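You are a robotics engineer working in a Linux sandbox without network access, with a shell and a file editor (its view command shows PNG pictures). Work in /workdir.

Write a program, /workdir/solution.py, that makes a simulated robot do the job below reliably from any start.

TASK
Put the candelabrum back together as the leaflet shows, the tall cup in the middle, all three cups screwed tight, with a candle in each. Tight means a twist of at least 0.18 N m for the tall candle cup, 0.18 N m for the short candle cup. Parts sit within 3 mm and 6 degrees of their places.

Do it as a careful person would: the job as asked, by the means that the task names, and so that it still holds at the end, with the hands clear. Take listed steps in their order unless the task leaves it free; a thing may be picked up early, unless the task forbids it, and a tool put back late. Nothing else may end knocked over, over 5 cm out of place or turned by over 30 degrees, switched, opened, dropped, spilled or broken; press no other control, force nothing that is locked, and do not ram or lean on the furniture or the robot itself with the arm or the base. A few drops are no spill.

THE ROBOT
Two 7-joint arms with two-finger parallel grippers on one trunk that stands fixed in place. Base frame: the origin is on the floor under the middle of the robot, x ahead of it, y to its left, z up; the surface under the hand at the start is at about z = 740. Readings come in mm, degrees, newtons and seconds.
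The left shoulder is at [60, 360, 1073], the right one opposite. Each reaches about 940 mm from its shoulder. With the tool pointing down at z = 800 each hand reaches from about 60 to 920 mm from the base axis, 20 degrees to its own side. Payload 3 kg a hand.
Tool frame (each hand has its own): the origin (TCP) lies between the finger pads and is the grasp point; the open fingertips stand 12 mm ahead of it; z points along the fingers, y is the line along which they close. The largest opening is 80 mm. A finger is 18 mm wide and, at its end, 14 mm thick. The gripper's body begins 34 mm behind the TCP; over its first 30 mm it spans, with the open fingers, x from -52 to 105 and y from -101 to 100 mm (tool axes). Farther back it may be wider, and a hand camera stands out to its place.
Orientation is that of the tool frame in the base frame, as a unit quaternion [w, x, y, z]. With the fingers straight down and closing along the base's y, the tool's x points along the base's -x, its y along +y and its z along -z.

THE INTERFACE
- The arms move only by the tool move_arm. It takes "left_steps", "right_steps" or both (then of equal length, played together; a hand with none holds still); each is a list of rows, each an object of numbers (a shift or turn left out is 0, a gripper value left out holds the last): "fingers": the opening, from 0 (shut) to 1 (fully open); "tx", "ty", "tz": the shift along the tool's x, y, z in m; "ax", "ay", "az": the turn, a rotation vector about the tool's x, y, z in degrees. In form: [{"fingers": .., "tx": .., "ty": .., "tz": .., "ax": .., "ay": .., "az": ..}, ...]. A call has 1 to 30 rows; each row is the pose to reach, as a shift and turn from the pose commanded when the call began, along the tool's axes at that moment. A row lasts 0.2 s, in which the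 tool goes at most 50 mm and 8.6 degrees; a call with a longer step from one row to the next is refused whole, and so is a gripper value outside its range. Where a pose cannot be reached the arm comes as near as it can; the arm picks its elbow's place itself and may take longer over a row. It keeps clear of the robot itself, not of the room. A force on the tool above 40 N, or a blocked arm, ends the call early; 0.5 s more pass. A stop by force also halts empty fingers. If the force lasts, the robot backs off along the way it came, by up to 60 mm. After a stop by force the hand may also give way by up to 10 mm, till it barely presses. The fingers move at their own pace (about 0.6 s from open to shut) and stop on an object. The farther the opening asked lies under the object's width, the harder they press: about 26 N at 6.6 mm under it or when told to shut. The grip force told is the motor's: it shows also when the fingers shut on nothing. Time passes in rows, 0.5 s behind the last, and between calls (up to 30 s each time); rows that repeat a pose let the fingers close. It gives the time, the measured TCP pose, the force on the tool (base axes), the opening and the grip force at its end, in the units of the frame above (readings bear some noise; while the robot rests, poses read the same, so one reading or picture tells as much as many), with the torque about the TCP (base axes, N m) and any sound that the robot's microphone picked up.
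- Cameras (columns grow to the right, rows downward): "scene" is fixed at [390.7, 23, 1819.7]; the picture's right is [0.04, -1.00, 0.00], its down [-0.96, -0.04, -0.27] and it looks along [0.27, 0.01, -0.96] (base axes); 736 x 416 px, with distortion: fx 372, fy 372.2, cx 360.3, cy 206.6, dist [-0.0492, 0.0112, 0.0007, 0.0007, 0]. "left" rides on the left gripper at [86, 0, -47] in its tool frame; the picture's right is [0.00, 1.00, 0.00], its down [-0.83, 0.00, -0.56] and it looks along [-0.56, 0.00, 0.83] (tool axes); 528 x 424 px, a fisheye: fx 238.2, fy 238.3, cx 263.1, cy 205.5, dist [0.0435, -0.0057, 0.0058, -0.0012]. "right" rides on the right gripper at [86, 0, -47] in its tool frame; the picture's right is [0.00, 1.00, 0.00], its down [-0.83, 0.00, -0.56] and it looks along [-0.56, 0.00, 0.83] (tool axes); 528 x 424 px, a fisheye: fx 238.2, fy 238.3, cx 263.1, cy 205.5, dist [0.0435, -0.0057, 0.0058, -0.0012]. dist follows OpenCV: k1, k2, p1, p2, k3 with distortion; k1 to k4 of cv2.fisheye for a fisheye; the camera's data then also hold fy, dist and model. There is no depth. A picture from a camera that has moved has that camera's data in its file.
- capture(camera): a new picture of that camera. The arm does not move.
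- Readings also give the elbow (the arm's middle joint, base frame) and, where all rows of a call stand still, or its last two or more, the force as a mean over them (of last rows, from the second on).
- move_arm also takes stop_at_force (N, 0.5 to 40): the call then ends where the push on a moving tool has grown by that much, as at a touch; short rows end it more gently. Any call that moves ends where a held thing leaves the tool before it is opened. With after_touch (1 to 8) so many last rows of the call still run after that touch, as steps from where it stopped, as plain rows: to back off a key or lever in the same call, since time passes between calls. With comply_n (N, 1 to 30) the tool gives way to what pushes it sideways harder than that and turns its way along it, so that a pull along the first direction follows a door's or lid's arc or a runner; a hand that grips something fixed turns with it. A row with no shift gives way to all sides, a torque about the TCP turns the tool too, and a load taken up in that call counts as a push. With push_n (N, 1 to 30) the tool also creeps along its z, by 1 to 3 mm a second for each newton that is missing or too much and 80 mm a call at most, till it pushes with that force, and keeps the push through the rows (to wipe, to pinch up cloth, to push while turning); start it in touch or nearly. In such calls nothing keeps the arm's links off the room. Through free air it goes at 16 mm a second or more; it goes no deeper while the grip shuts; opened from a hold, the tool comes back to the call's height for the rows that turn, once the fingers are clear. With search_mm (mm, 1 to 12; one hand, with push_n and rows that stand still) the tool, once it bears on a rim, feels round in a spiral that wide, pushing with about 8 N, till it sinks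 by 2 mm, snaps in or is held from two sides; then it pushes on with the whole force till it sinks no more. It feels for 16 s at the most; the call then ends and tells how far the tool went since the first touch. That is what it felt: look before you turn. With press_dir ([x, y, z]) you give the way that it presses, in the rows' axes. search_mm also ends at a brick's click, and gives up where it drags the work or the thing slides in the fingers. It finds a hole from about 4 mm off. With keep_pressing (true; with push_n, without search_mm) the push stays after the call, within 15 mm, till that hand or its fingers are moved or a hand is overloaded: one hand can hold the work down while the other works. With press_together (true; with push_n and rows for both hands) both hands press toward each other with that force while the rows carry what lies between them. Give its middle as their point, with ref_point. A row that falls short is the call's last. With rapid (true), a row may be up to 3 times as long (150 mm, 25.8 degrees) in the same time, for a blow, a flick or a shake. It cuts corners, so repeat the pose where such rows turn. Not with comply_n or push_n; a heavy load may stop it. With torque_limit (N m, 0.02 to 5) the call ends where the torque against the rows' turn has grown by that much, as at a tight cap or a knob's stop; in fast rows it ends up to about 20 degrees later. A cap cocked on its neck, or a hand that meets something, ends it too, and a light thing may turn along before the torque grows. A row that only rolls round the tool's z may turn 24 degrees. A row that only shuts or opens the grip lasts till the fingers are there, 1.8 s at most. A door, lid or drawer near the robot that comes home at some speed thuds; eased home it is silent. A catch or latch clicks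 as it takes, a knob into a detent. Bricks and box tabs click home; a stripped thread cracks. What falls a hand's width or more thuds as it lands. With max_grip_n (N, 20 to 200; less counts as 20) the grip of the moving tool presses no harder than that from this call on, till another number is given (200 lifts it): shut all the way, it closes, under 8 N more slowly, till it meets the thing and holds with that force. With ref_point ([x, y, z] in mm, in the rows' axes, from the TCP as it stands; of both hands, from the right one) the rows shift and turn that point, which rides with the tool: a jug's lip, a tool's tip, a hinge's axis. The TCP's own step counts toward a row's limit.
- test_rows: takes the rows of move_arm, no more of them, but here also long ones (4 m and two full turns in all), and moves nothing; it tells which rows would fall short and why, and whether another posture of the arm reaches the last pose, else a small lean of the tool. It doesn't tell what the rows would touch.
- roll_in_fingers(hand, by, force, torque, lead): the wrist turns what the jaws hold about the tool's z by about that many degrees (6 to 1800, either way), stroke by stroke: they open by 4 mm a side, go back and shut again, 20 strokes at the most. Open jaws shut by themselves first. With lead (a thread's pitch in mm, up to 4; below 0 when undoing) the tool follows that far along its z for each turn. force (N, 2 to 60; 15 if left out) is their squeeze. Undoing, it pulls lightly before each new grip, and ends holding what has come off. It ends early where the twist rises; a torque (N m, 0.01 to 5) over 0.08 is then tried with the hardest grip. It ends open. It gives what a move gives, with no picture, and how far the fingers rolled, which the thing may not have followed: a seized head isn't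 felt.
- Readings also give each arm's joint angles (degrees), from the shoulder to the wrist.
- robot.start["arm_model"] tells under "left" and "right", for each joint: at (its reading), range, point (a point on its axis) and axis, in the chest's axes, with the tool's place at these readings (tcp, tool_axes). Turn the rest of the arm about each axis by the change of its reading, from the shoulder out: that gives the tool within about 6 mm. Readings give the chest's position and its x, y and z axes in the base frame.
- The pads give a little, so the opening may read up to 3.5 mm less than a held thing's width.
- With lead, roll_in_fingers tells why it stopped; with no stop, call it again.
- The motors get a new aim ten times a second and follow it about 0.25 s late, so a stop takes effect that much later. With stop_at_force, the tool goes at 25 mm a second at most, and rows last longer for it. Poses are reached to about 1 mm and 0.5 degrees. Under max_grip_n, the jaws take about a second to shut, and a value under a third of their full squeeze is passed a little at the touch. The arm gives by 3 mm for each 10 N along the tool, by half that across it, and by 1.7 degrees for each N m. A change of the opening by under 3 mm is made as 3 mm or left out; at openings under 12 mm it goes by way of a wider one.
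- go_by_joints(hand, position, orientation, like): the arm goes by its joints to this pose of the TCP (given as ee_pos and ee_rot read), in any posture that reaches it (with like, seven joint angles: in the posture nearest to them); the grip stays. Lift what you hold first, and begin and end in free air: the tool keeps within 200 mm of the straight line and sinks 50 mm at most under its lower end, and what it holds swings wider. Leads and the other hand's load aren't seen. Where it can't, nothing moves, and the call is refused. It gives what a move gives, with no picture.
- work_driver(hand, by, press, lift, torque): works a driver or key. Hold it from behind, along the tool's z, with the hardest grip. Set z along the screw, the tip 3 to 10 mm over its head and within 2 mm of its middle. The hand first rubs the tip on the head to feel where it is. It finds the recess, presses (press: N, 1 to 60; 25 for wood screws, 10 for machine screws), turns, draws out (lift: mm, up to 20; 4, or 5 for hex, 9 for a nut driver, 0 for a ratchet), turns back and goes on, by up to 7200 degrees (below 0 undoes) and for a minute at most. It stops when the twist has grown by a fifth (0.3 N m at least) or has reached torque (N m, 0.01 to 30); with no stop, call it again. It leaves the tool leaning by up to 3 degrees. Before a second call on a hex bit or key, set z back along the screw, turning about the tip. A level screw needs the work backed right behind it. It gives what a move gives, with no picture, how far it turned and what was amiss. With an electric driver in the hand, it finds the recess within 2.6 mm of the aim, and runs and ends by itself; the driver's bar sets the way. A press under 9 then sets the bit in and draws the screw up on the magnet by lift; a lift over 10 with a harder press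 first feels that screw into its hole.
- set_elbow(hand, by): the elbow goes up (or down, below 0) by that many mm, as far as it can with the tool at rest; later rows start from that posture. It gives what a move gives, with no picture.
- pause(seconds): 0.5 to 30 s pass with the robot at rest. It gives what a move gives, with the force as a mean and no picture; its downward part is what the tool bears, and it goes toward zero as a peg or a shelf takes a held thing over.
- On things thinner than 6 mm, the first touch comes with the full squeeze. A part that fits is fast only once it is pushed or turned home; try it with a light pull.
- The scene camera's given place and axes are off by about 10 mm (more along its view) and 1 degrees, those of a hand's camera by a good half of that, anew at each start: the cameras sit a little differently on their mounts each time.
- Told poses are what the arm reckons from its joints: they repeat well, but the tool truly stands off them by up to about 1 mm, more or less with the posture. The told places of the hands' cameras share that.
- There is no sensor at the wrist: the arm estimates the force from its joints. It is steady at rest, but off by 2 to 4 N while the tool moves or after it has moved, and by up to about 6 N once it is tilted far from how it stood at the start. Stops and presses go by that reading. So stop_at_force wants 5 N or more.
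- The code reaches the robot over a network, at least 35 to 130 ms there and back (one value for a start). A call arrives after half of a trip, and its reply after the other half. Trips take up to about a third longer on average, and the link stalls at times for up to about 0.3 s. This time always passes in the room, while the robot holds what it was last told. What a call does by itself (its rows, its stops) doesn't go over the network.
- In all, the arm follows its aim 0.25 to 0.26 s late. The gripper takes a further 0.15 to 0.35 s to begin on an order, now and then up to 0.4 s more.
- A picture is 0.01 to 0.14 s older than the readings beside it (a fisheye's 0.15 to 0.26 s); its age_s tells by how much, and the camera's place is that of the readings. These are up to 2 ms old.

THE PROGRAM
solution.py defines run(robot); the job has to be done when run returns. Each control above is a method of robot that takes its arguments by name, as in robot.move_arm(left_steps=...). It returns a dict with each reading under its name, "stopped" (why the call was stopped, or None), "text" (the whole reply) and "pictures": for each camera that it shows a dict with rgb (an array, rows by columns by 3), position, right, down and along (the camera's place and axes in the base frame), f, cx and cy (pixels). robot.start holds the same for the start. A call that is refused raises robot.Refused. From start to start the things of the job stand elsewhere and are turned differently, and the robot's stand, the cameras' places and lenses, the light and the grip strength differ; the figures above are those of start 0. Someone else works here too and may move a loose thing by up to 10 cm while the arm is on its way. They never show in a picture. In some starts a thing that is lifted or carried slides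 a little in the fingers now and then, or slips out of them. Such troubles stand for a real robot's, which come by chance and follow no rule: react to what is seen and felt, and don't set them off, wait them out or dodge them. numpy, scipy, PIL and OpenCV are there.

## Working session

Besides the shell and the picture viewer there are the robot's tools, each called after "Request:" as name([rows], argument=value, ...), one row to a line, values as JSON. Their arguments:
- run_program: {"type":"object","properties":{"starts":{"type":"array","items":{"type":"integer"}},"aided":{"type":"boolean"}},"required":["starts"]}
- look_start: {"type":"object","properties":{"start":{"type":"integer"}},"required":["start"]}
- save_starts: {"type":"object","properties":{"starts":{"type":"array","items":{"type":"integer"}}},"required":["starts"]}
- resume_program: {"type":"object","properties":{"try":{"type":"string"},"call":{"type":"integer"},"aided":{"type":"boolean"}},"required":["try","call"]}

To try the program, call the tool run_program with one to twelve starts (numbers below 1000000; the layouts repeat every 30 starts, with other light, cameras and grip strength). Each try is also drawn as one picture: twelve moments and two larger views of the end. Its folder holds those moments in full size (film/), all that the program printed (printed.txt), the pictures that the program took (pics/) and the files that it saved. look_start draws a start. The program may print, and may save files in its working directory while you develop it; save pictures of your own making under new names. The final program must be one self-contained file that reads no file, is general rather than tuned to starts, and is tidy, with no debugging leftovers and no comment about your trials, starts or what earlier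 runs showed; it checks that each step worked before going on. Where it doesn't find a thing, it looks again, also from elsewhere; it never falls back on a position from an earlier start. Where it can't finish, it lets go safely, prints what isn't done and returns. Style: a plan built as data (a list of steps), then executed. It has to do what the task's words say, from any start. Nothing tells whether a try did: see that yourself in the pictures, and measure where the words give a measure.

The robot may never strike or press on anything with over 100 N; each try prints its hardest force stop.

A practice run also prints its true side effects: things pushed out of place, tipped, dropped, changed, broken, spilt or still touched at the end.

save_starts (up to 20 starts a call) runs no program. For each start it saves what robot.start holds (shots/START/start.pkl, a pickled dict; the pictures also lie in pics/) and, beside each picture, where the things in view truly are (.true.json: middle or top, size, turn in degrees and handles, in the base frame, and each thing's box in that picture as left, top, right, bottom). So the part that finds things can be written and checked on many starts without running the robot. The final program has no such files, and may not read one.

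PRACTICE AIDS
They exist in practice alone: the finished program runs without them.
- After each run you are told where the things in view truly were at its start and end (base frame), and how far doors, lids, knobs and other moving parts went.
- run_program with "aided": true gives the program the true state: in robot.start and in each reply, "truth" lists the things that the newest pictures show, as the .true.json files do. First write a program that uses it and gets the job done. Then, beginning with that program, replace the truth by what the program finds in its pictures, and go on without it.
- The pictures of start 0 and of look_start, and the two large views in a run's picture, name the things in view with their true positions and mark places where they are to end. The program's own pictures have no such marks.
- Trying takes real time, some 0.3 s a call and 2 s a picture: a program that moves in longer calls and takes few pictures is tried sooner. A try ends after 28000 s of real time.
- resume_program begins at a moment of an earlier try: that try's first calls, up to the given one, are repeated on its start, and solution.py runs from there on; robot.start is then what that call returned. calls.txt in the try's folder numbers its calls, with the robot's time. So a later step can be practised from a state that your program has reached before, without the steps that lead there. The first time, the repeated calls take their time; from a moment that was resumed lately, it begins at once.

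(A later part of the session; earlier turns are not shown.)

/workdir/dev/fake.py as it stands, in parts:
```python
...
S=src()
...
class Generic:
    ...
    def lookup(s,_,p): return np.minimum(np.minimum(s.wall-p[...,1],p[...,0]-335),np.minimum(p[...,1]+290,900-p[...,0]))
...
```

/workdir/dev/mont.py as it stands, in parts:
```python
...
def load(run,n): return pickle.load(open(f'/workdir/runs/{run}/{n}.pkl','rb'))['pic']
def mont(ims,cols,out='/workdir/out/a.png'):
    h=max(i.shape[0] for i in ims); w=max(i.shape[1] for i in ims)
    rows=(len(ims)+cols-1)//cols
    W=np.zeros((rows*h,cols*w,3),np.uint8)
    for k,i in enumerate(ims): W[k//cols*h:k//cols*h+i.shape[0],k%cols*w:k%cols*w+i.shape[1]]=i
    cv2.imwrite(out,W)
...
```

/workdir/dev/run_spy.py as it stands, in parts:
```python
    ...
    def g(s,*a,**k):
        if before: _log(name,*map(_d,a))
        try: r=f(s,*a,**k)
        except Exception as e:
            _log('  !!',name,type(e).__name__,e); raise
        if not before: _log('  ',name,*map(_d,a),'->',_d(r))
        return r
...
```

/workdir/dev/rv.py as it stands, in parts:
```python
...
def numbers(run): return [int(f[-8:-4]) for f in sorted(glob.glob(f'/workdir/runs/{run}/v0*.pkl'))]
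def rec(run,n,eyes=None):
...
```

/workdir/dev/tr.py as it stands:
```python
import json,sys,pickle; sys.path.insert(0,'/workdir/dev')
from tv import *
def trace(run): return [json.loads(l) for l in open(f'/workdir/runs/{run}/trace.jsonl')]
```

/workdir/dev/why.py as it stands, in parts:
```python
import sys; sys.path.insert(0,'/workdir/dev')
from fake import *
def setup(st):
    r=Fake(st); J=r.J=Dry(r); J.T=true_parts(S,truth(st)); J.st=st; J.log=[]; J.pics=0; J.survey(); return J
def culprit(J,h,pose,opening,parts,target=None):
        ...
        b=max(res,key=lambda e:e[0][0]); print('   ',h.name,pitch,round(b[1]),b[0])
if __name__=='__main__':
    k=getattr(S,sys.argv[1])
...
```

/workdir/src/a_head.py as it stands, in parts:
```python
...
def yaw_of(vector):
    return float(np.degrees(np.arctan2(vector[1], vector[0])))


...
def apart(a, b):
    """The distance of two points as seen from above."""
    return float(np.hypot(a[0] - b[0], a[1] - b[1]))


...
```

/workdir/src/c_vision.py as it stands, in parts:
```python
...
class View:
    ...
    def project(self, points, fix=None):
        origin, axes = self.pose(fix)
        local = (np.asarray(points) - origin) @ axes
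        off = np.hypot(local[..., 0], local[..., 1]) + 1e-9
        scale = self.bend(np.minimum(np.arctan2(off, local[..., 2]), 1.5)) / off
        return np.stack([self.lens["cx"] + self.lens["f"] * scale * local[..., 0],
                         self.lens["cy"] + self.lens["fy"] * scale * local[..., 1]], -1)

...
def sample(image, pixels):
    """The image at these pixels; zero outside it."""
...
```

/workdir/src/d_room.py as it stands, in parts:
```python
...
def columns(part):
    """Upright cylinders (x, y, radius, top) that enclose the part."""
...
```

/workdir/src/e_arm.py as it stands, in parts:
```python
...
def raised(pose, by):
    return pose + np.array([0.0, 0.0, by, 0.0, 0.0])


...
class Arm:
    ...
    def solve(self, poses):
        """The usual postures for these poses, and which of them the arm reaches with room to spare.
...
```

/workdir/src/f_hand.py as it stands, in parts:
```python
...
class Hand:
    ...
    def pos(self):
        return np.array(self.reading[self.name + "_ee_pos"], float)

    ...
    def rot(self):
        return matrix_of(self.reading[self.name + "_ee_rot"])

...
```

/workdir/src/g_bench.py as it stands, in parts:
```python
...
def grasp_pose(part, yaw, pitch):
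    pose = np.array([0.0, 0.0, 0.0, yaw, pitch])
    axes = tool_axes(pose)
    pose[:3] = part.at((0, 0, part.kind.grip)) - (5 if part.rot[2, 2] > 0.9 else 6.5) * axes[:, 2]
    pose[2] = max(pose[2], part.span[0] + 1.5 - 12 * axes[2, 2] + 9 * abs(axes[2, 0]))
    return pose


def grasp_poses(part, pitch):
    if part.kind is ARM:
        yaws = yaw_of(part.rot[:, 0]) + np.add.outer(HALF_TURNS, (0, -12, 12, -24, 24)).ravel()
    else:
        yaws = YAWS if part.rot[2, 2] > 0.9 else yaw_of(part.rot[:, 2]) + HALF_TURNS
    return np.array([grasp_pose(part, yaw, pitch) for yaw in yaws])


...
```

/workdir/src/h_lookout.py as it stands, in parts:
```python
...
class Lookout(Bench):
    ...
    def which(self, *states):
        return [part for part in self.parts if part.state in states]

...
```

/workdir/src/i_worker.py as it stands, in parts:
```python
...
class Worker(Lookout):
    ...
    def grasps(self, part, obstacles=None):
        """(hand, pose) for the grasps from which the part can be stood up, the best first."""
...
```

```bash
cd /workdir; sleep 420; cat out/o1.txt out/o2.txt | cut -c1-250; ps aux | grep fake | head -5
```

```text
0 ok t=773 calls=275 pics=69 resets=9 cpu=29 worst=(13, 4, [806.0, 51.0, 755.0, 15.0, 12.0]) swing=-114
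     L:bell L:flut L:ruby L:bead L:cros L:spoo/12 L:drip L:tall/24 v L:tall R:drip L:drip/12 L:shor L:shor L:cand L:cand R:cand/24
2 ok t=761 calls=265 pics=72 resets=2 cpu=43 worst=(14, 2, [689.0, 376.0, 754.0, 30.0, -0.0]) swing=-14
     L:bell L:flut L:ruby L:bead/-24 L:cros L:spoo L:drip L:tall/24 v L:tall L:drip L:cand v L:drip/-12 L:shor L:shor L:cand L:cand R:cand/24
4 FAILED it went wrong too often at put the cross arm (middle) t=359 calls=222 pics=61 resets=4 cpu=200 worst=(2, 0, [397.0, 498.0, 995.0, 75.0, -0.0]) swing=-102
     L:marb ->[ 75. -30.] L:bell L:flut L:ruby L:marb ->[ 0. 30.] L:bead L:drip v L:drip v L:drip v L:drip v L:drip v L:drip v L:drip v L:drip v L:drip v L:drip v L:drip v L:drip v L:drip v L:drip v
Trying again: no hand can get at the tall candle cup.
6 FAILED no hand can get at the tall candle cup at put the bell foot (middle) t=55 calls=20 pics=0 resets=2 cpu=9 worst=(75, 8, [456.0, 332.0, 1100.0, -0.0, -3.0]) swing=-104
     
Trying again: there is no free way for the right hand.
Trying again: there is no free way for the right hand.
Trying again: there is no free way for the right hand.
Trying again: there is no free way for the right hand.
Trying again: there is no free way for the right hand.
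Trying again: there is no free way for the right hand.
Trying again: there is no free way for the right hand.
Trying again: there is no free way for the right hand.
Trying again: there is no free way for the right hand.
Trying again: there is no free way for the right hand.
Trying again: there is no free way for the right hand.
Trying again: there is no free way for the right hand.
Trying again: there is no free way for the right hand.
8 FAILED it went wrong too often at put the tall candle cup (middle) t=278 calls=137 pics=39 resets=3 cpu=77 worst=(-8, 3, [858.0, 119.0, 756.0, -45.0, 24.0]) swing=-172
     L:marb ->[-30.   0.] L:bell L:flut L:ruby L:bead L:cand v L:drip/24 v L:cros L:spoo L:drip/12 R:tall/24 v L:tall L:tall L:tall L:tall L:tall L:tall L:tall L:tall L:tall L:tall L:tall L:tall L:tall
10 ok t=800 calls=286 pics=75 resets=5 cpu=59 worst=(7, 2, [822.0, 80.0, 777.0, -30.0, 12.0]) swing=-87
     L:bell L:flut L:ruby L:bead L:shor/12 v L:cros L:spoo/12 L:drip/12 L:tall/-48 v L:tall L:drip L:drip L:shor L:shor L:cand/24 L:cand R:cand/-47 v L:cand
12 ok t=759 calls=264 pics=69 resets=6 cpu=29 worst=(19, 8, [426.0, 318.0, 959.0, -15.0, 0.0]) swing=-82
     L:bell L:flut L:ruby L:bead L:cros L:spoo L:drip R:tall/-48 v L:tall L:drip L:drip L:shor/12 L:shor L:cand L:cand L:cand
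14 ok t=745 calls=259 pics=69 resets=3 cpu=27 worst=(11, 1, [796.0, 156.0, 794.0, 60.0, -0.0]) swing=-92
     L:bell L:flut L:ruby L:bead L:cros L:spoo/12 L:drip L:tall/20 v L:tall L:drip L:drip L:shor L:shor L:cand R:cand/24 L:cand
16 ok t=727 calls=256 pics=69 resets=3 cpu=31 worst=(13, 2, [566.0, 322.0, 777.0, 15.0, -65.0]) swing=-151
     L:bell L:flut L:ruby L:bead/12 L:cros L:spoo L:drip L:tall/20 v L:tall L:drip L:drip L:shor L:shor L:cand L:cand/12 L:cand
Trying again: there is no free way for the right hand.
Trying again: there is no free way for the right hand.
Trying again: there is no free way for the right hand.
Trying again: there is no free way for the right hand.
   JOINT LIMIT left [ -8.2  10.9  46.7 153.1 -22.8  20.9 119.4] [361.   79.  833.9  60.    0. ]
   JOINT LIMIT left [  0.3  19.5  34.7 150.3 -39.7  17.3 131.9] [361.   79.  793.5  60.    0. ]
   JOINT LIMIT left [  0.3  19.5  34.7 150.3 -39.7  17.3 131.9] [361.   79.  793.5  60.    0. ]
18 ok t=807 calls=287 pics=72 resets=9 cpu=30 worst=(26, 8, [476.0, 385.0, 962.0, 60.0, -0.0]) swing=-91
     L:bell L:flut L:ruby L:bead L:cros L:spoo L:drip/-12 R:tall/24 v L:tall L:tall L:tall L:tall L:tall L:drip L:drip L:shor R:shor/-35 v L:shor L:cand L:cand R:cand/24
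Trying again: there is no place to work on the base.
20 FAILED there is no place to work on the base at put the bell foot (middle) t=54 calls=20 pics=0 resets=2 cpu=29 worst=(99,) swing=0
     
1 ok t=744 calls=263 pics=69 resets=5 cpu=28 worst=(12, 1, [668.0, 264.0, 754.0, -0.0, 0.0]) swing=-99
     L:bell L:flut L:ruby L:bead L:cros L:spoo L:drip L:tall/24 v L:tall L:drip L:drip L:shor L:shor L:cand/12 L:cand R:cand/24
3 ok t=774 calls=273 pics=71 resets=6 cpu=45 worst=(8, 1, [861.0, 201.0, 756.0, -135.0, -24.0]) swing=-40
     L:marb ->[-30.   0.] L:bell L:flut/24 L:ruby L:bead/-24 L:cros L:spoo L:drip/12 L:tall/24 v L:tall L:drip L:drip L:shor L:shor/12 L:cand/12 R:cand/24 L:cand/12
Trying again: no hand can get at the drip pan.
5 FAILED no hand can get at the drip pan at put the drip pan (side) t=407 calls=166 pics=44 resets=6 cpu=25 worst=(15, 2, [561.0, 415.0, 757.0, 60.0, 0.0]) swing=-114
     L:bell L:flut L:ruby L:bead L:cros L:spoo L:drip L:shor v R:tall/-48 v L:tall L:drip
Trying again: no hand has room over the candelabrum.
7 FAILED no hand has room over the candelabrum at tighten the short candle cup (side) t=582 calls=214 pics=57 resets=3 cpu=31 worst=(7, 3, [758.0, 610.0, 776.0, 75.0, 24.0]) swing=-45
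     L:marb ->[-150.  105.] L:bell L:flut/24 L:ruby L:bead/-24 L:cros/12 L:spoo/-24 L:drip/12 L:tall/24 v L:tall L:drip L:drip L:shor L:shor
9 ok t=746 calls=259 pics=69 resets=4 cpu=30 worst=(-1, 1, [467.0, 474.0, 756.0, 75.0, 12.0]) swing=-117
     L:bell L:flut/12 L:ruby/12 L:bead L:cros L:spoo/12 L:drip L:tall/24 v L:tall L:drip L:drip L:shor L:shor L:cand/12 L:cand R:cand/24
11 FAILED it went wrong too often at put the cross arm (middle) t=342 calls=210 pics=60 resets=2 cpu=106 worst=(19, 2, [906.0, 394.0, 756.0, -150.0, -35.0]) swing=-98
     L:marb ->[ 0. 60.] L:bell L:flut L:ruby L:bead L:spoo/-35 v L:cand v L:cand v L:cand v L:cand v L:cand v L:cand v L:cand v L:cand v L:cand v L:cand v L:cand v L:cand v L:cand v
13 ok t=779 calls=279 pics=72 resets=6 cpu=27 worst=(22, 2, [890.0, -30.0, 792.0, -165.0, -47.0]) swing=-106
     L:bell L:flut L:ruby L:bead L:cros L:spoo L:drip L:tall/24 v L:tall L:drip L:drip L:shor R:shor R:cand R:cand/24 R:cand/-47 v L:cand
Trying again: no hand can get at the tall candle cup.
15 FAILED no hand can get at the tall candle cup at put the bell foot (middle) t=54 calls=20 pics=0 resets=2 cpu=11 worst=(30, 8, [467.0, 323.0, 1100.0, -0.0, -3.0]) swing=-108
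     
17 ok t=770 calls=269 pics=72 resets=2 cpu=28 worst=(15, 1, [771.0, 169.0, 754.0, 30.0, -0.0]) swing=-107
     L:bell L:flut L:ruby L:bead L:cros L:spoo/24 L:drip L:cand v L:tall/24 v L:tall L:drip L:drip L:shor R:shor/12 L:cand L:cand L:cand
Trying again: there is no place to work on the base.
19 FAILED there is no place to work on the base at put the bell foot (middle) t=54 calls=20 pics=0 resets=2 cpu=26 worst=(28, 8, [445.0, 340.0, 1100.0, 0.0, -3.0]) swing=0
     
Trying again: there is no place to work on the base.
21 FAILED there is no place to work on the base at put the bell foot (middle) t=54 calls=20 pics=0 resets=2 cpu=24 worst=(79, 8, [467.0, 323.0, 1100.0, -0.0, -3.0]) swing=0
     
23 ok t=757 calls=265 pics=69 resets=5 cpu=25 worst=(14, 1, [607.0, 56.0, 754.0, 75.0, -0.0]) swing=-104
     L:bell L:flut L:ruby L:bead L:cros L:spoo L:drip L:tall/24 v L:tall L:drip L:drip L:shor R:shor L:cand L:cand L:cand
25 ok t=750 calls=263 pics=71 resets=2 cpu=26 worst=(37, 8, [664.0, 264.0, 935.0, 45.0, -61.0]) swing=-109
     L:marb/12 ->[-60.   0.] L:bell L:flut/24 L:ruby L:bead L:cros L:spoo L:drip L:tall/24 v L:tall L:drip L:drip L:shor R:shor L:cand L:cand L:cand/12
27 ok t=801 calls=288 pics=72 resets=11 cpu=27 worst=(23, 2, [524.0, 76.0, 754.0, 60.0, -0.0]) swing=-115
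     L:bell L:flut L:ruby L:bead L:cros L:spoo/12 L:drip R:tall/24 v L:tall L:drip L:drip L:shor L:shor L:cand/12 L:cand R:cand/-35 v L:cand
29 ok t=827 calls=307 pics=81 resets=6 cpu=46 worst=(29, 8, [451.0, 310.0, 1100.0, 4.0, -0.0]) swing=-140
     L:bell/12 L:flut L:ruby L:bead L:cros L:cand/24 v L:spoo/-24 L:drip L:cand v L:shor v L:tall/-48 v L:tall L:drip L:drip L:shor R:shor/-35 v L:shor L:cand L:cand L:cand
agent     4947  0.0  0.0   7696  3248 ?        S    14:08   0:00 timeout 3000 python dev/fake.py 0 2 4 6 8 10 12 14 16 18 20 22 24 26 28
agent     5072  0.0  0.0   4320  2680 ?        S    14:17   0:00 grep fake
```

```bash
cd /workdir; export OMP_NUM_THREADS=1; cat > dev/top.py <<'E'
import sys; sys.path.insert(0,'/workdir/dev')
from why import *
def top(J,z=0.55,marks=()):
    W,H=int(1150*z),int(800*z); im=np.full((H,W,3),255,np.uint8)
    px=lambda p:(int((700-p[1])*z),int((1080-p[0])*z))
    if hasattr(J.room,'masks'):
        v,u=np.indices((H,W)); P=np.dstack([1080-v/z,700-u/z,0*u+740.])
        im[J.room.lookup(J.room.edge,P)==0]=(225,225,225); im[J.room.lookup(J.room.low,P)==0]=(150,200,230); im[J.room.lookup(J.room.leaning,P)==0]=(200,160,160)
    cv2.line(im,px((1080,J.room.wall)),px((280,J.room.wall)),(0,0,0),1)
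    for h in J.hands:
        for r in (765,):cv2.circle(im,px(h.arm.shoulder),int(r*z),(0,160,0),1)
    col={'brass':(0,160,220),'ruby':(0,0,200),'wax':(200,0,200),'marble':(80,140,60),'steel':(0,0,0)}
    for p in J.parts:
        if p.state=='held': continue
        for x,y,r,t in S.columns(p): cv2.circle(im,px((x,y)),int(r*z),col[p.kind.stuff],-1 if p.kind is not S.BASE else 2)
    for p in J.parts:
        if p.state=='loose': cv2.putText(im,p.kind.name[:3],(px(p.middle)[0]+7,px(p.middle)[1]-7),0,0.35,(0,0,0),1)
    for m in marks: cv2.drawMarker(im,px(m),(255,0,0),0,10)
    for x in range(400,1001,100): cv2.putText(im,str(x),(0,px((x,0))[1]),0,0.3,(0,0,0),1)
    for y in range(-400,601,100): cv2.putText(im,str(y),(px((0,y))[0]-8,H-4),0,0.3,(0,0,0),1)
    cv2.putText(im,str(J.st),(W-40,20),0,0.7,(0,0,255),2)
    return im
if __name__=='__main__': mont([top(setup(st)) for st in map(int,sys.argv[1:])],3)
E
python dev/top.py 4 5 6 7 8 11 15 19 20; tail -8 out/o1.txt | cut -c1-250
```

```text
18 ok t=807 calls=287 pics=72 resets=9 cpu=30 worst=(26, 8, [476.0, 385.0, 962.0, 60.0, -0.0]) swing=-91
     L:bell L:flut L:ruby L:bead L:cros L:spoo L:drip/-12 R:tall/24 v L:tall L:tall L:tall L:tall L:tall L:drip L:drip L:shor R:shor/-35 v L:shor L:cand L:cand R:cand/24
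Trying again: there is no place to work on the base.
20 FAILED there is no place to work on the base at put the bell foot (middle) t=54 calls=20 pics=0 resets=2 cpu=29 worst=(99,) swing=0
     
Trying again: no hand can get at the tall candle cup.
22 FAILED no hand can get at the tall candle cup at put the tall candle cup (middle) t=221 calls=104 pics=29 resets=4 cpu=26 worst=(13, 1, [611.0, 372.0, 757.0, -135.0, 12.0]) swing=-80
     L:marb ->[-105.   75.] L:bell/12 L:flut L:ruby/12 L:bead L:cros L:spoo/12 L:drip
```

View /workdir/out/a.png

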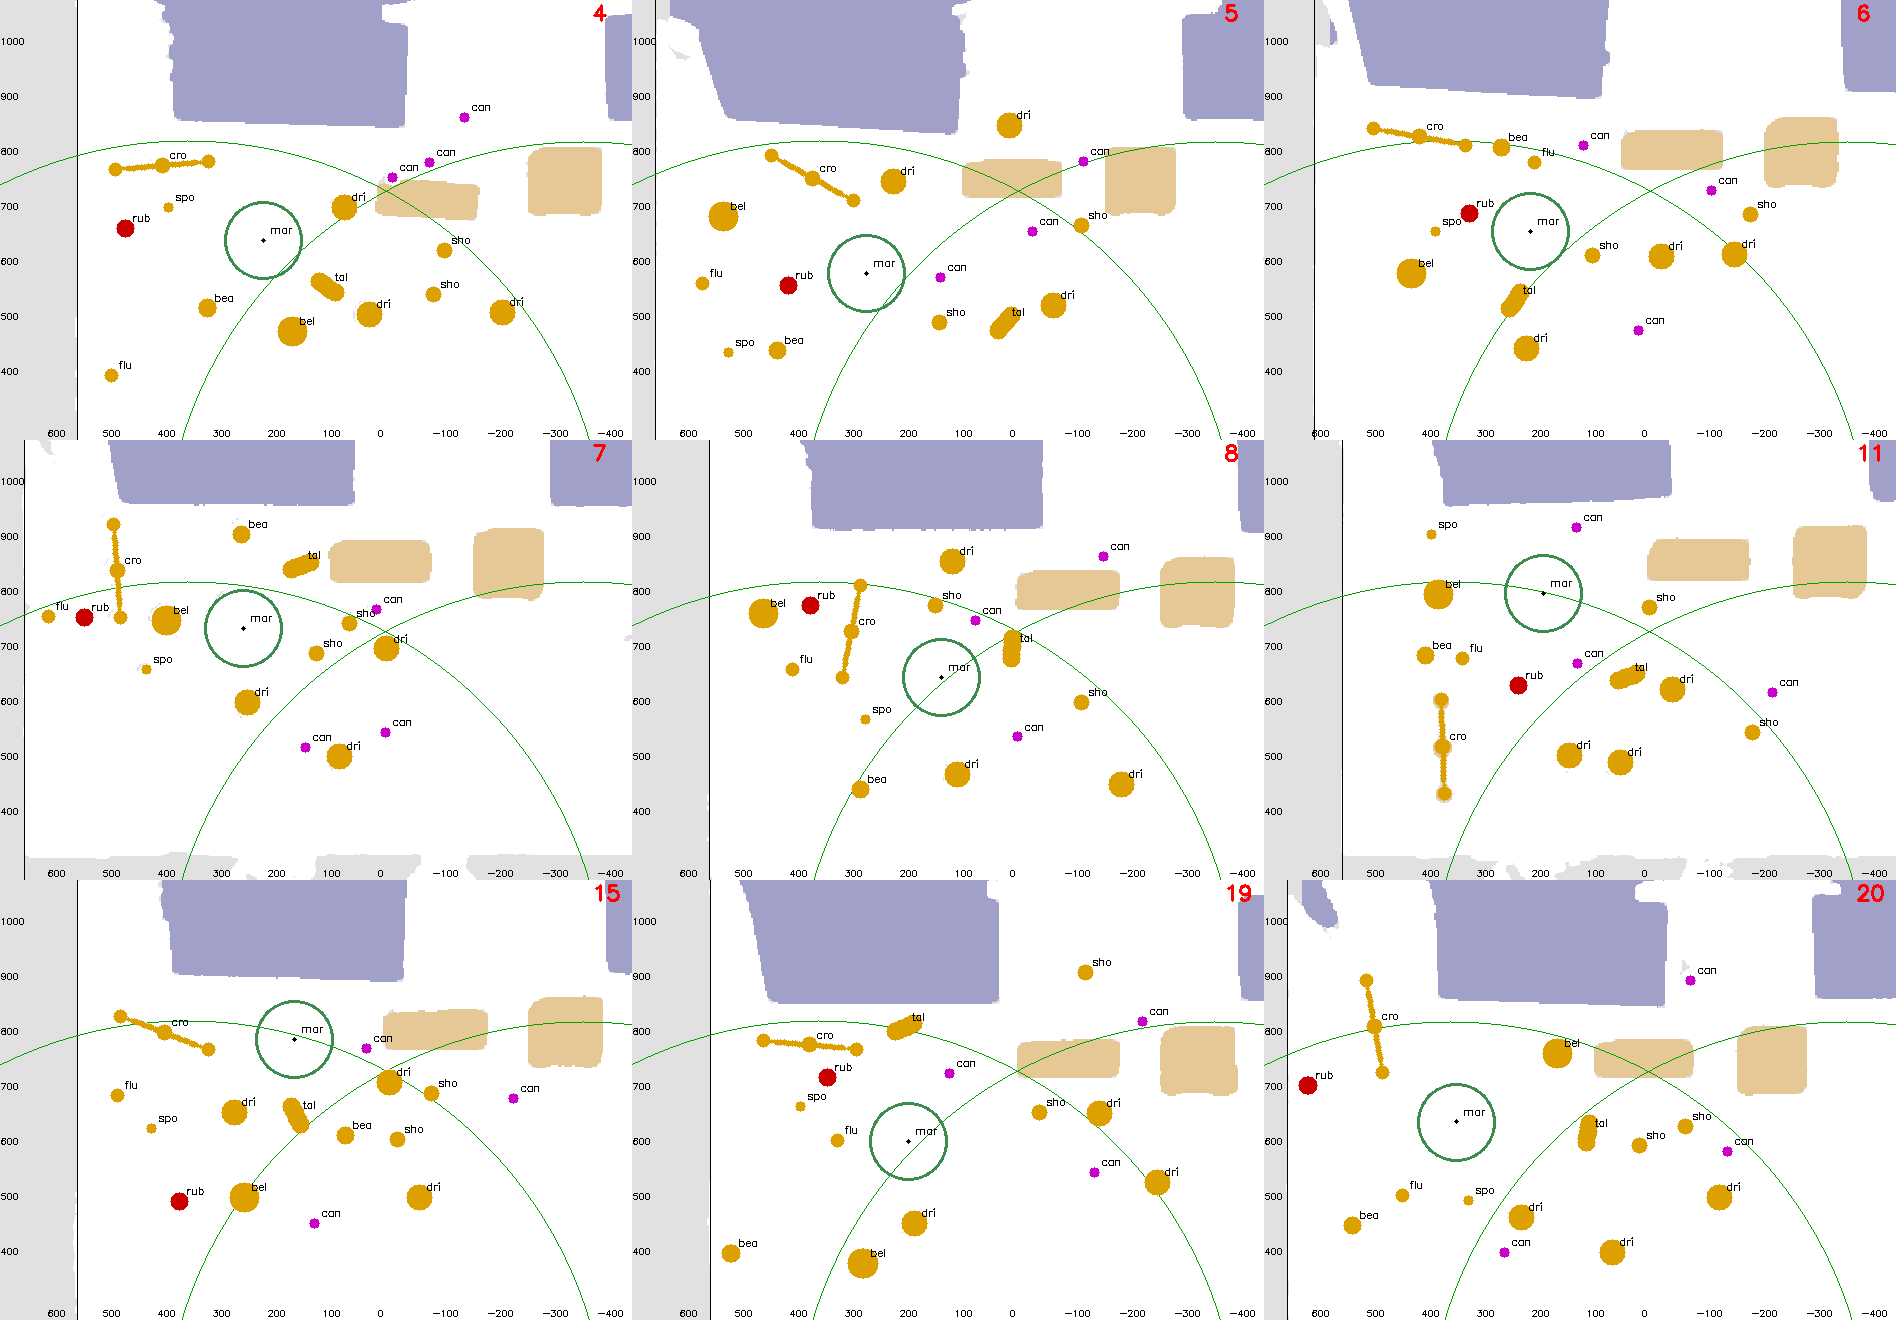

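```bash
cd /workdir; export OMP_NUM_THREADS=1; cat > /tmp/a.py <<'E'
import sys; sys.path.insert(0,'/workdir/dev')
from why import *
for st in map(int,sys.argv[1:]):
    J=setup(st)
    for p in J.which('loose'):
        if not any(J.grasps(p,[])):
            keep=J.parts; J.parts=[p]
            print('==',st,p.kind.name,p.middle,'yaw',round(S.yaw_of(p.rot[:,2] if p.rot[2,2]<0.9 else p.rot[:,0])),'wall',J.room.wall)
            for h in J.hands:
              if S.apart(h.arm.shoulder,p.pos)>960: continue
              for pitch in (S.PITCHES if p.rot[2,2]>0.9 else (24,0,-24,-48)):
                res=[(min((culprit(J,h,S.raised(g,l),p.kind.width+16,[],p) for l in (0,40)),key=lambda c:c[0]),g[3]) for g in S.grasp_poses(p,pitch)]
                b=max(res,key=lambda e:e[0][0])
                if b[0][0]>-30: print('   ',h.name,pitch,round(b[1]),b[0])
            J.parts=keep
E
python /tmp/a.py $(seq 0 14) > /tmp/1.txt & python /tmp/a.py $(seq 15 29) > /tmp/2.txt; wait; cat /tmp/1.txt /tmp/2.txt; tail -8 out/o1.txt | cut -c1-250
```

```text
== 5 drip pan [852.   14.  744.4] yaw 128 wall 657.5
    left -35 -195 (-14, 'room', 'palm(-43, -8, -49)', [790.0, 39.0, 772.0])
    left -47 -195 (-14, 'room', 'palm(-43, -8, -49)', [788.0, 40.0, 758.0])
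    right -35 195 (-14, 'room', 'palm(-43, -8, -49)', [786.0, 5.0, 772.0])
    right -47 180 (-14, 'room', 'palm(-43, -8, -49)', [783.0, 22.0, 758.0])
== 19 beaded collar [401. 520. 745.] yaw -30 wall 557.5
    left 0 75 (-20, 'room', 'palm(0, 0, -130)', [401.0, 520.0, 884.0])
    left -35 -60 (-22, 'room', 'palm(90, 0, -54)', [381.0, 555.0, 852.0])
    left -47 -60 (-3, 'room', 'palm(90, 0, -54)', [392.0, 536.0, 859.0])
== 19 tall candle cup [811.  205.  753.9] yaw -66 wall 557.5
    left 24 -66 (-17, 'room', 'palm(-13, 90, -45)', [895.0, 237.0, 808.0])
    left 0 -66 (-24, 'room', 'palm(0, 78, -68)', [888.0, 224.0, 830.0])
    left -24 114 (-17, 'room', 'palm(-13, -90, -45)', [886.0, 258.0, 797.0])
    left -48 114 (-23, 'target', 'palm(-13, 0, -45)')
== 20 tall candle cup [620.  111.  753.9] yaw -10 wall 657.5
    left 24 -10 (9, 'table', 'palm(90, 0, -54)')
    left 0 -10 (48, 'room', 'palm(-43, -8, -49)', [675.0, 93.0, 811.0])
    left -24 -190 (34, 'table', 'palm(-43, -8, -49)')
    right 24 -10 (9, 'table', 'palm(90, 0, -54)')
    right 0 -10 (48, 'room', 'palm(-43, -8, -49)', [675.0, 93.0, 811.0])
    right -24 170 (34, 'table', 'palm(-43, -8, -49)')
== 21 tall candle cup [773.  115.  753.9] yaw -4 wall 607.5
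    left 24 -4 (9, 'table', 'palm(90, 0, -54)')
    left 0 -184 (14, 'room', 'tip', [790.0, 68.0, 784.0])
    left -24 -184 (15, 'room', 'palm(0, 75, -45)', [761.0, 41.0, 802.0])
    right -48 176 (-23, 'target', 'palm(-13, 0, -45)')
== 22 tall candle cup [834.  159.  753.9] yaw 8 wall 607.5
    left 24 8 (9, 'table', 'palm(90, 0, -54)')
    left -24 -172 (13, 'room', 'palm(-13, 90, -45)', [828.0, 67.0, 797.0])
== 26 cross arm [838. 474. 746.] yaw 176 wall 560.0
    left 0 -28 (-17, 'room', 'palm(13, 90, -45)', [869.0, 560.0, 798.0])
    left 12 20 (-16, 'room', 'palm(-13, 90, -45)', [809.0, 559.0, 802.0])
    left -12 -160 (-16, 'room', 'palm(13, -90, -45)', [809.0, 559.0, 802.0])
    left 24 20 (-13, 'room', 'palm(-13, 90, -45)', [799.0, 556.0, 803.0])
    left -24 -160 (-13, 'room', 'palm(13, -90, -45)', [799.0, 556.0, 803.0])
    left -35 -160 (-9, 'room', 'palm(13, -90, -45)', [790.0, 552.0, 801.0])
== 26 tall candle cup [871.  138.  753.9] yaw -9 wall 560.0
    left 24 -9 (9, 'table', 'palm(90, 0, -54)')
    left -24 -189 (34, 'table', 'palm(-43, -8, -49)')
    left -48 -189 (-23, 'target', 'palm(-13, 0, -45)')
     L:marb ->[-105.   75.] L:bell/12 L:flut L:ruby/12 L:bead L:cros L:spoo/12 L:drip
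24 ok t=754 calls=269 pics=72 resets=4 cpu=26 worst=(39, 0, [513.0, 513.0, 995.0, 60.0, 0.0]) swing=-91
     L:bell L:flut L:ruby L:bead L:cros L:spoo L:drip/12 L:cand v L:tall/24 v L:tall L:drip L:drip L:shor L:shor L:cand/12 L:cand L:cand
Trying again: no hand can get at the cross arm.
26 FAILED no hand can get at the cross arm at put the cross arm (middle) t=151 calls=70 pics=18 resets=2 cpu=20 worst=(31, 8, [505.0, 343.0, 1100.0, -3.0, 0.0]) swing=-94
     L:marb ->[-60. -30.] L:bell/12 L:flut L:ruby L:bead
28 ok t=758 calls=270 pics=72 resets=4 cpu=28 worst=(8, 2, [718.0, 321.0, 794.0, -150.0, -0.0]) swing=-100
     L:bell L:flut L:ruby L:bead L:cros/-12 L:spoo L:drip/12 L:cand v L:tall/24 v L:tall L:drip L:drip L:shor L:shor L:cand L:cand L:cand/24
```

```bash
cd /workdir; export OMP_NUM_THREADS=1; python - <<'E'
import json,glob,pickle
seen={}
for f in glob.glob('/workdir/shots/5/pics/*.true.json')+glob.glob('/workdir/shots/5/*.true.json'):
    d=json.load(open(f))
    for t in (d if isinstance(d,list) else d.get('things',d)):
        seen[t['name']]=t
for k,t in seen.items(): print(k,{a:b for a,b in t.items() if a not in('name','box','box_px')})
s=pickle.load(open('/workdir/shots/5/start.pkl','rb')); print(s['arm_model']['left']['range'])
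E
cat > /tmp/a.py <<'E'
import sys; sys.path.insert(0,'/workdir/dev')
from why import *
J=setup(5); p=max((p for p in J.parts if p.kind is S.PAN),key=lambda p:p.pos[0]); J.parts=[p]
for pitch,yaw in ((24,-30),(29,-30),(24,-15),(-24,-195),(-30,-195),(-35,-195),(-35,-210),(-35,-225)):
    g=S.grasp_pose(p,yaw,pitch)
    print(pitch,yaw,[(J.left.arm.solve(S.raised(g,l)[None])[0][0].round().tolist(),culprit(J,J.left,S.raised(g,l),63,[],p)[:3]) for l in (0,40)])
J=setup(19); p=next(p for p in J.parts if p.kind is S.COLLAR); J.parts=[p]
for pitch,yaw in ((24,90),(12,90),(24,75),(29,75),(-24,-90),(-35,-90),(-47,-90),(-47,-75),(-53,-75)):
    g=S.grasp_pose(p,yaw,pitch)
    print(pitch,yaw,[(J.left.arm.solve(S.raised(g,l)[None])[0][0].round().tolist(),culprit(J,J.left,S.raised(g,l),51,[],p)[:3]) for l in (0,40)])
E
python /tmp/a.py
```

```text
marble base {'centre': [583.0, 273.0, 829.0], 'size': [140.0, 140.0, 179.0], 'yaw': -168.0, 'tilt': 0, 'foot_top_z': [740.0, 919.0]}
bell foot {'centre': [687.0, 533.0, 750.0], 'size': [56.0, 56.0, 20.0], 'yaw': 160.0, 'tilt': 0, 'foot_top_z': [740.0, 760.0]}
fluted stem {'centre': [564.0, 571.0, 760.0], 'size': [27.0, 27.0, 40.0], 'yaw': -22.0, 'tilt': 0, 'foot_top_z': [740.0, 780.0]}
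ruby glass ball {'centre': [561.0, 415.0, 754.0], 'size': [36.0, 36.0, 28.0], 'yaw': 53.0, 'tilt': 0, 'foot_top_z': [740.0, 768.0]}
beaded collar {'centre': [443.0, 436.0, 745.0], 'size': [36.0, 36.0, 10.0], 'yaw': -35.0, 'tilt': 0, 'foot_top_z': [740.0, 750.0]}
cross arm {'centre': [756.0, 372.0, 753.0], 'size': [198.0, 30.0, 27.0], 'yaw': -119.0, 'tilt': 0, 'foot_top_z': [740.0, 767.0]}
spool neck {'centre': [439.0, 525.0, 749.0], 'size': [21.0, 21.0, 18.0], 'yaw': -170.0, 'tilt': 0, 'foot_top_z': [740.0, 758.0]}
drip pan {'centre': [750.0, 224.0, 745.0], 'size': [48.0, 48.0, 10.0], 'yaw': -94.0, 'tilt': 0, 'foot_top_z': [740.0, 750.0]}
dinner candle {'centre': [787.0, -120.0, 773.0], 'size': [20.0, 20.0, 66.0], 'yaw': 130.0, 'tilt': 0, 'foot_top_z': [740.0, 806.0]}
tall candle cup {'centre': [493.0, 22.0, 755.0], 'size': [30.0, 30.0, 45.0], 'yaw': -43.0, 'tilt': 85, 'foot_top_z': [738.0, 772.0]}
short candle cup {'centre': [670.0, -117.0, 758.0], 'size': [30.0, 30.0, 36.0], 'yaw': 138.0, 'tilt': 0, 'foot_top_z': [740.0, 776.0]}
[[-164.0, 164.0], [-99.0, 99.0], [-164.0, 164.0], [6.0, 174.0], [-164.0, 164.0], [-33.0, 179.0], [-209.0, 119.0]]
24 -30 [([23.0, 83.0, 1.0, 37.0, 3.0, 36.0, -9.0], (-100, 'reach [23. 83.  1. 37.  3. 36. -9.]')), ([23.0, 75.0, 1.0, 47.0, 4.0, 35.0, -10.0], (-7, 'room', 'palm(0, 90, -45)'))]
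29 -30 [([23.0, 79.0, 1.0, 48.0, 5.0, 25.0, -11.0], (-25, 'room', 'palm(90, 0, -54)')), ([23.0, 72.0, 1.0, 55.0, 5.0, 25.0, -11.0], (-7, 'room', 'palm(0, 90, -45)'))]
24 -15 [([25.0, 83.0, -1.0, 36.0, -4.0, 37.0, 13.0], (-100, 'reach [25. 83. -1. 36. -4. 37. 13.]')), ([25.0, 75.0, -1.0, 46.0, -5.0, 35.0, 13.0], (1, 'room', 'palm(-13, 90, -45)'))]
-24 -195 [([25.0, 84.0, -1.0, 35.0, -4.0, 38.0, -168.0], (-100, 'reach [  25.   84.   -1.   35.   -4.   38. -168.]')), ([25.0, 75.0, -1.0, 46.0, -5.0, 36.0, -167.0], (1, 'room', 'palm(13, -90, -45)'))]
-30 -195 [([25.0, 78.0, -2.0, 48.0, -7.0, 24.0, -164.0], (-9, 'room', 'palm(-43, 8, -49)')), ([25.0, 71.0, -2.0, 55.0, -7.0, 24.0, -164.0], (3, 'room', 'palm(13, -90, -45)'))]
-35 -195 [([25.0, 77.0, -3.0, 53.0, -11.0, 16.0, -160.0], (-14, 'room', 'palm(-43, -8, -49)')), ([25.0, 70.0, -3.0, 60.0, -11.0, 16.0, -160.0], (7, 'room', 'palm(13, -90, -45)'))]
-35 -210 [([23.0, 77.0, 2.0, 54.0, 8.0, 15.0, -195.0], (-17, 'room', 'palm(-13, -90, -45)')), ([23.0, 70.0, 2.0, 60.0, 9.0, 15.0, -195.0], (-7, 'room', 'palm(0, -90, -45)'))]
-35 -225 [([20.0, 78.0, 6.0, 50.0, 23.0, 22.0, -224.0], (-100, 'reach [  20.   78.    6.   50.   23.   22. -224.]')), ([20.0, 71.0, 5.0, 56.0, 24.0, 22.0, -224.0], (-100, 'reach [  20.   71.    5.   56.   24.   22. -224.]'))]
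24 90 [([3.0, 23.0, -28.0, 150.0, -87.0, 12.0, 154.0], (-100, 'reach [  3.  23. -28. 150. -87.  12. 154.]')), ([3.0, 13.0, -28.0, 155.0, -77.0, 16.0, 141.0], (-100, 'reach [  3.  13. -28. 155. -77.  16. 141.]'))]
12 90 [([3.0, 24.0, -31.0, 155.0, -48.0, -1.0, 113.0], (-100, 'reach [  3.  24. -31. 155. -48.  -1. 113.]')), ([3.0, 13.0, -30.0, 159.0, -42.0, 6.0, 105.0], (-13, 'room', 'link1'))]
24 75 [([3.0, 24.0, -29.0, 147.0, -112.0, 8.0, 164.0], (-100, 'reach [   3.   24.  -29.  147. -112.    8.  164.]')), ([3.0, 14.0, -31.0, 153.0, -97.0, 11.0, 145.0], (-100, 'reach [  3.  14. -31. 153. -97.  11. 145.]'))]
29 75 [([3.0, 23.0, -26.0, 148.0, -113.0, 15.0, 167.0], (-100, 'reach [   3.   23.  -26.  148. -113.   15.  167.]')), ([3.0, 13.0, -28.0, 153.0, -103.0, 17.0, 153.0], (-100, 'reach [   3.   13.  -28.  153. -103.   17.  153.]'))]
-24 -90 [([3.0, 23.0, -28.0, 150.0, -87.0, 12.0, -26.0], (-100, 'reach [  3.  23. -28. 150. -87.  12. -26.]')), ([3.0, 13.0, -28.0, 155.0, -77.0, 16.0, -39.0], (-100, 'reach [  3.  13. -28. 155. -77.  16. -39.]'))]
-35 -90 [([3.0, 22.0, -21.0, 150.0, -92.0, 26.0, -16.0], (-100, 'reach [  3.  22. -21. 150. -92.  26. -16.]')), ([3.0, 13.0, -21.0, 154.0, -86.0, 29.0, -25.0], (-100, 'reach [  3.  13. -21. 154. -86.  29. -25.]'))]
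-47 -90 [([3.0, 24.0, -13.0, 149.0, -92.0, 41.0, -10.0], (-100, 'reach [  3.  24. -13. 149. -92.  41. -10.]')), ([3.0, 15.0, -14.0, 153.0, -88.0, 43.0, -17.0], (-100, 'reach [  3.  15. -14. 153. -88.  43. -17.]'))]
-47 -75 [([3.0, 25.0, -12.0, 146.0, -73.0, 44.0, -14.0], (-100, 'reach [  3.  25. -12. 146. -73.  44. -14.]')), ([3.0, 17.0, -12.0, 149.0, -70.0, 47.0, -20.0], (-5, 'room', 'palm(90, 0, -54)'))]
-53 -75 [([3.0, 27.0, -9.0, 144.0, -73.0, 51.0, -12.0], (-100, 'reach [  3.  27.  -9. 144. -73.  51. -12.]')), ([3.0, 20.0, -9.0, 148.0, -70.0, 53.0, -17.0], (-100, 'reach [  3.  20.  -9. 148. -70.  53. -17.]'))]
```

```bash
cd /workdir; export OMP_NUM_THREADS=1; cat > /tmp/a.py <<'E'
import sys; sys.path.insert(0,'/workdir/dev')
from rv import *
run='017_start10'; ns=numbers(run); eyes={}
for n in ns[::-1]:
    V=rec(run,n)
    eyes.setdefault(V.hand,V.eye)
Vs=[rec(run,n,eyes) for n in ns[:12]]
x,y=np.mgrid[960:660:-0.8,150:-450:-0.8]
rows=[]
for z in (752,758,764,770):
    P=np.dstack([x,y,0*x+z]); ims=[]
    for k in (1,2,3,11):
        V=Vs[k]; ims.append(S.sample(V.rgb,V.project(P))[...,::-1])
    im=np.mean(ims,0).astype(np.uint8); im=cv2.convertScaleAbs(im,alpha=1.3); cv2.putText(im,str(z-740),(4,20),0,0.7,(0,255,255),2); rows.append(im)
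mont(rows,2)
E
python /tmp/a.py
```

```text
(no output)
```

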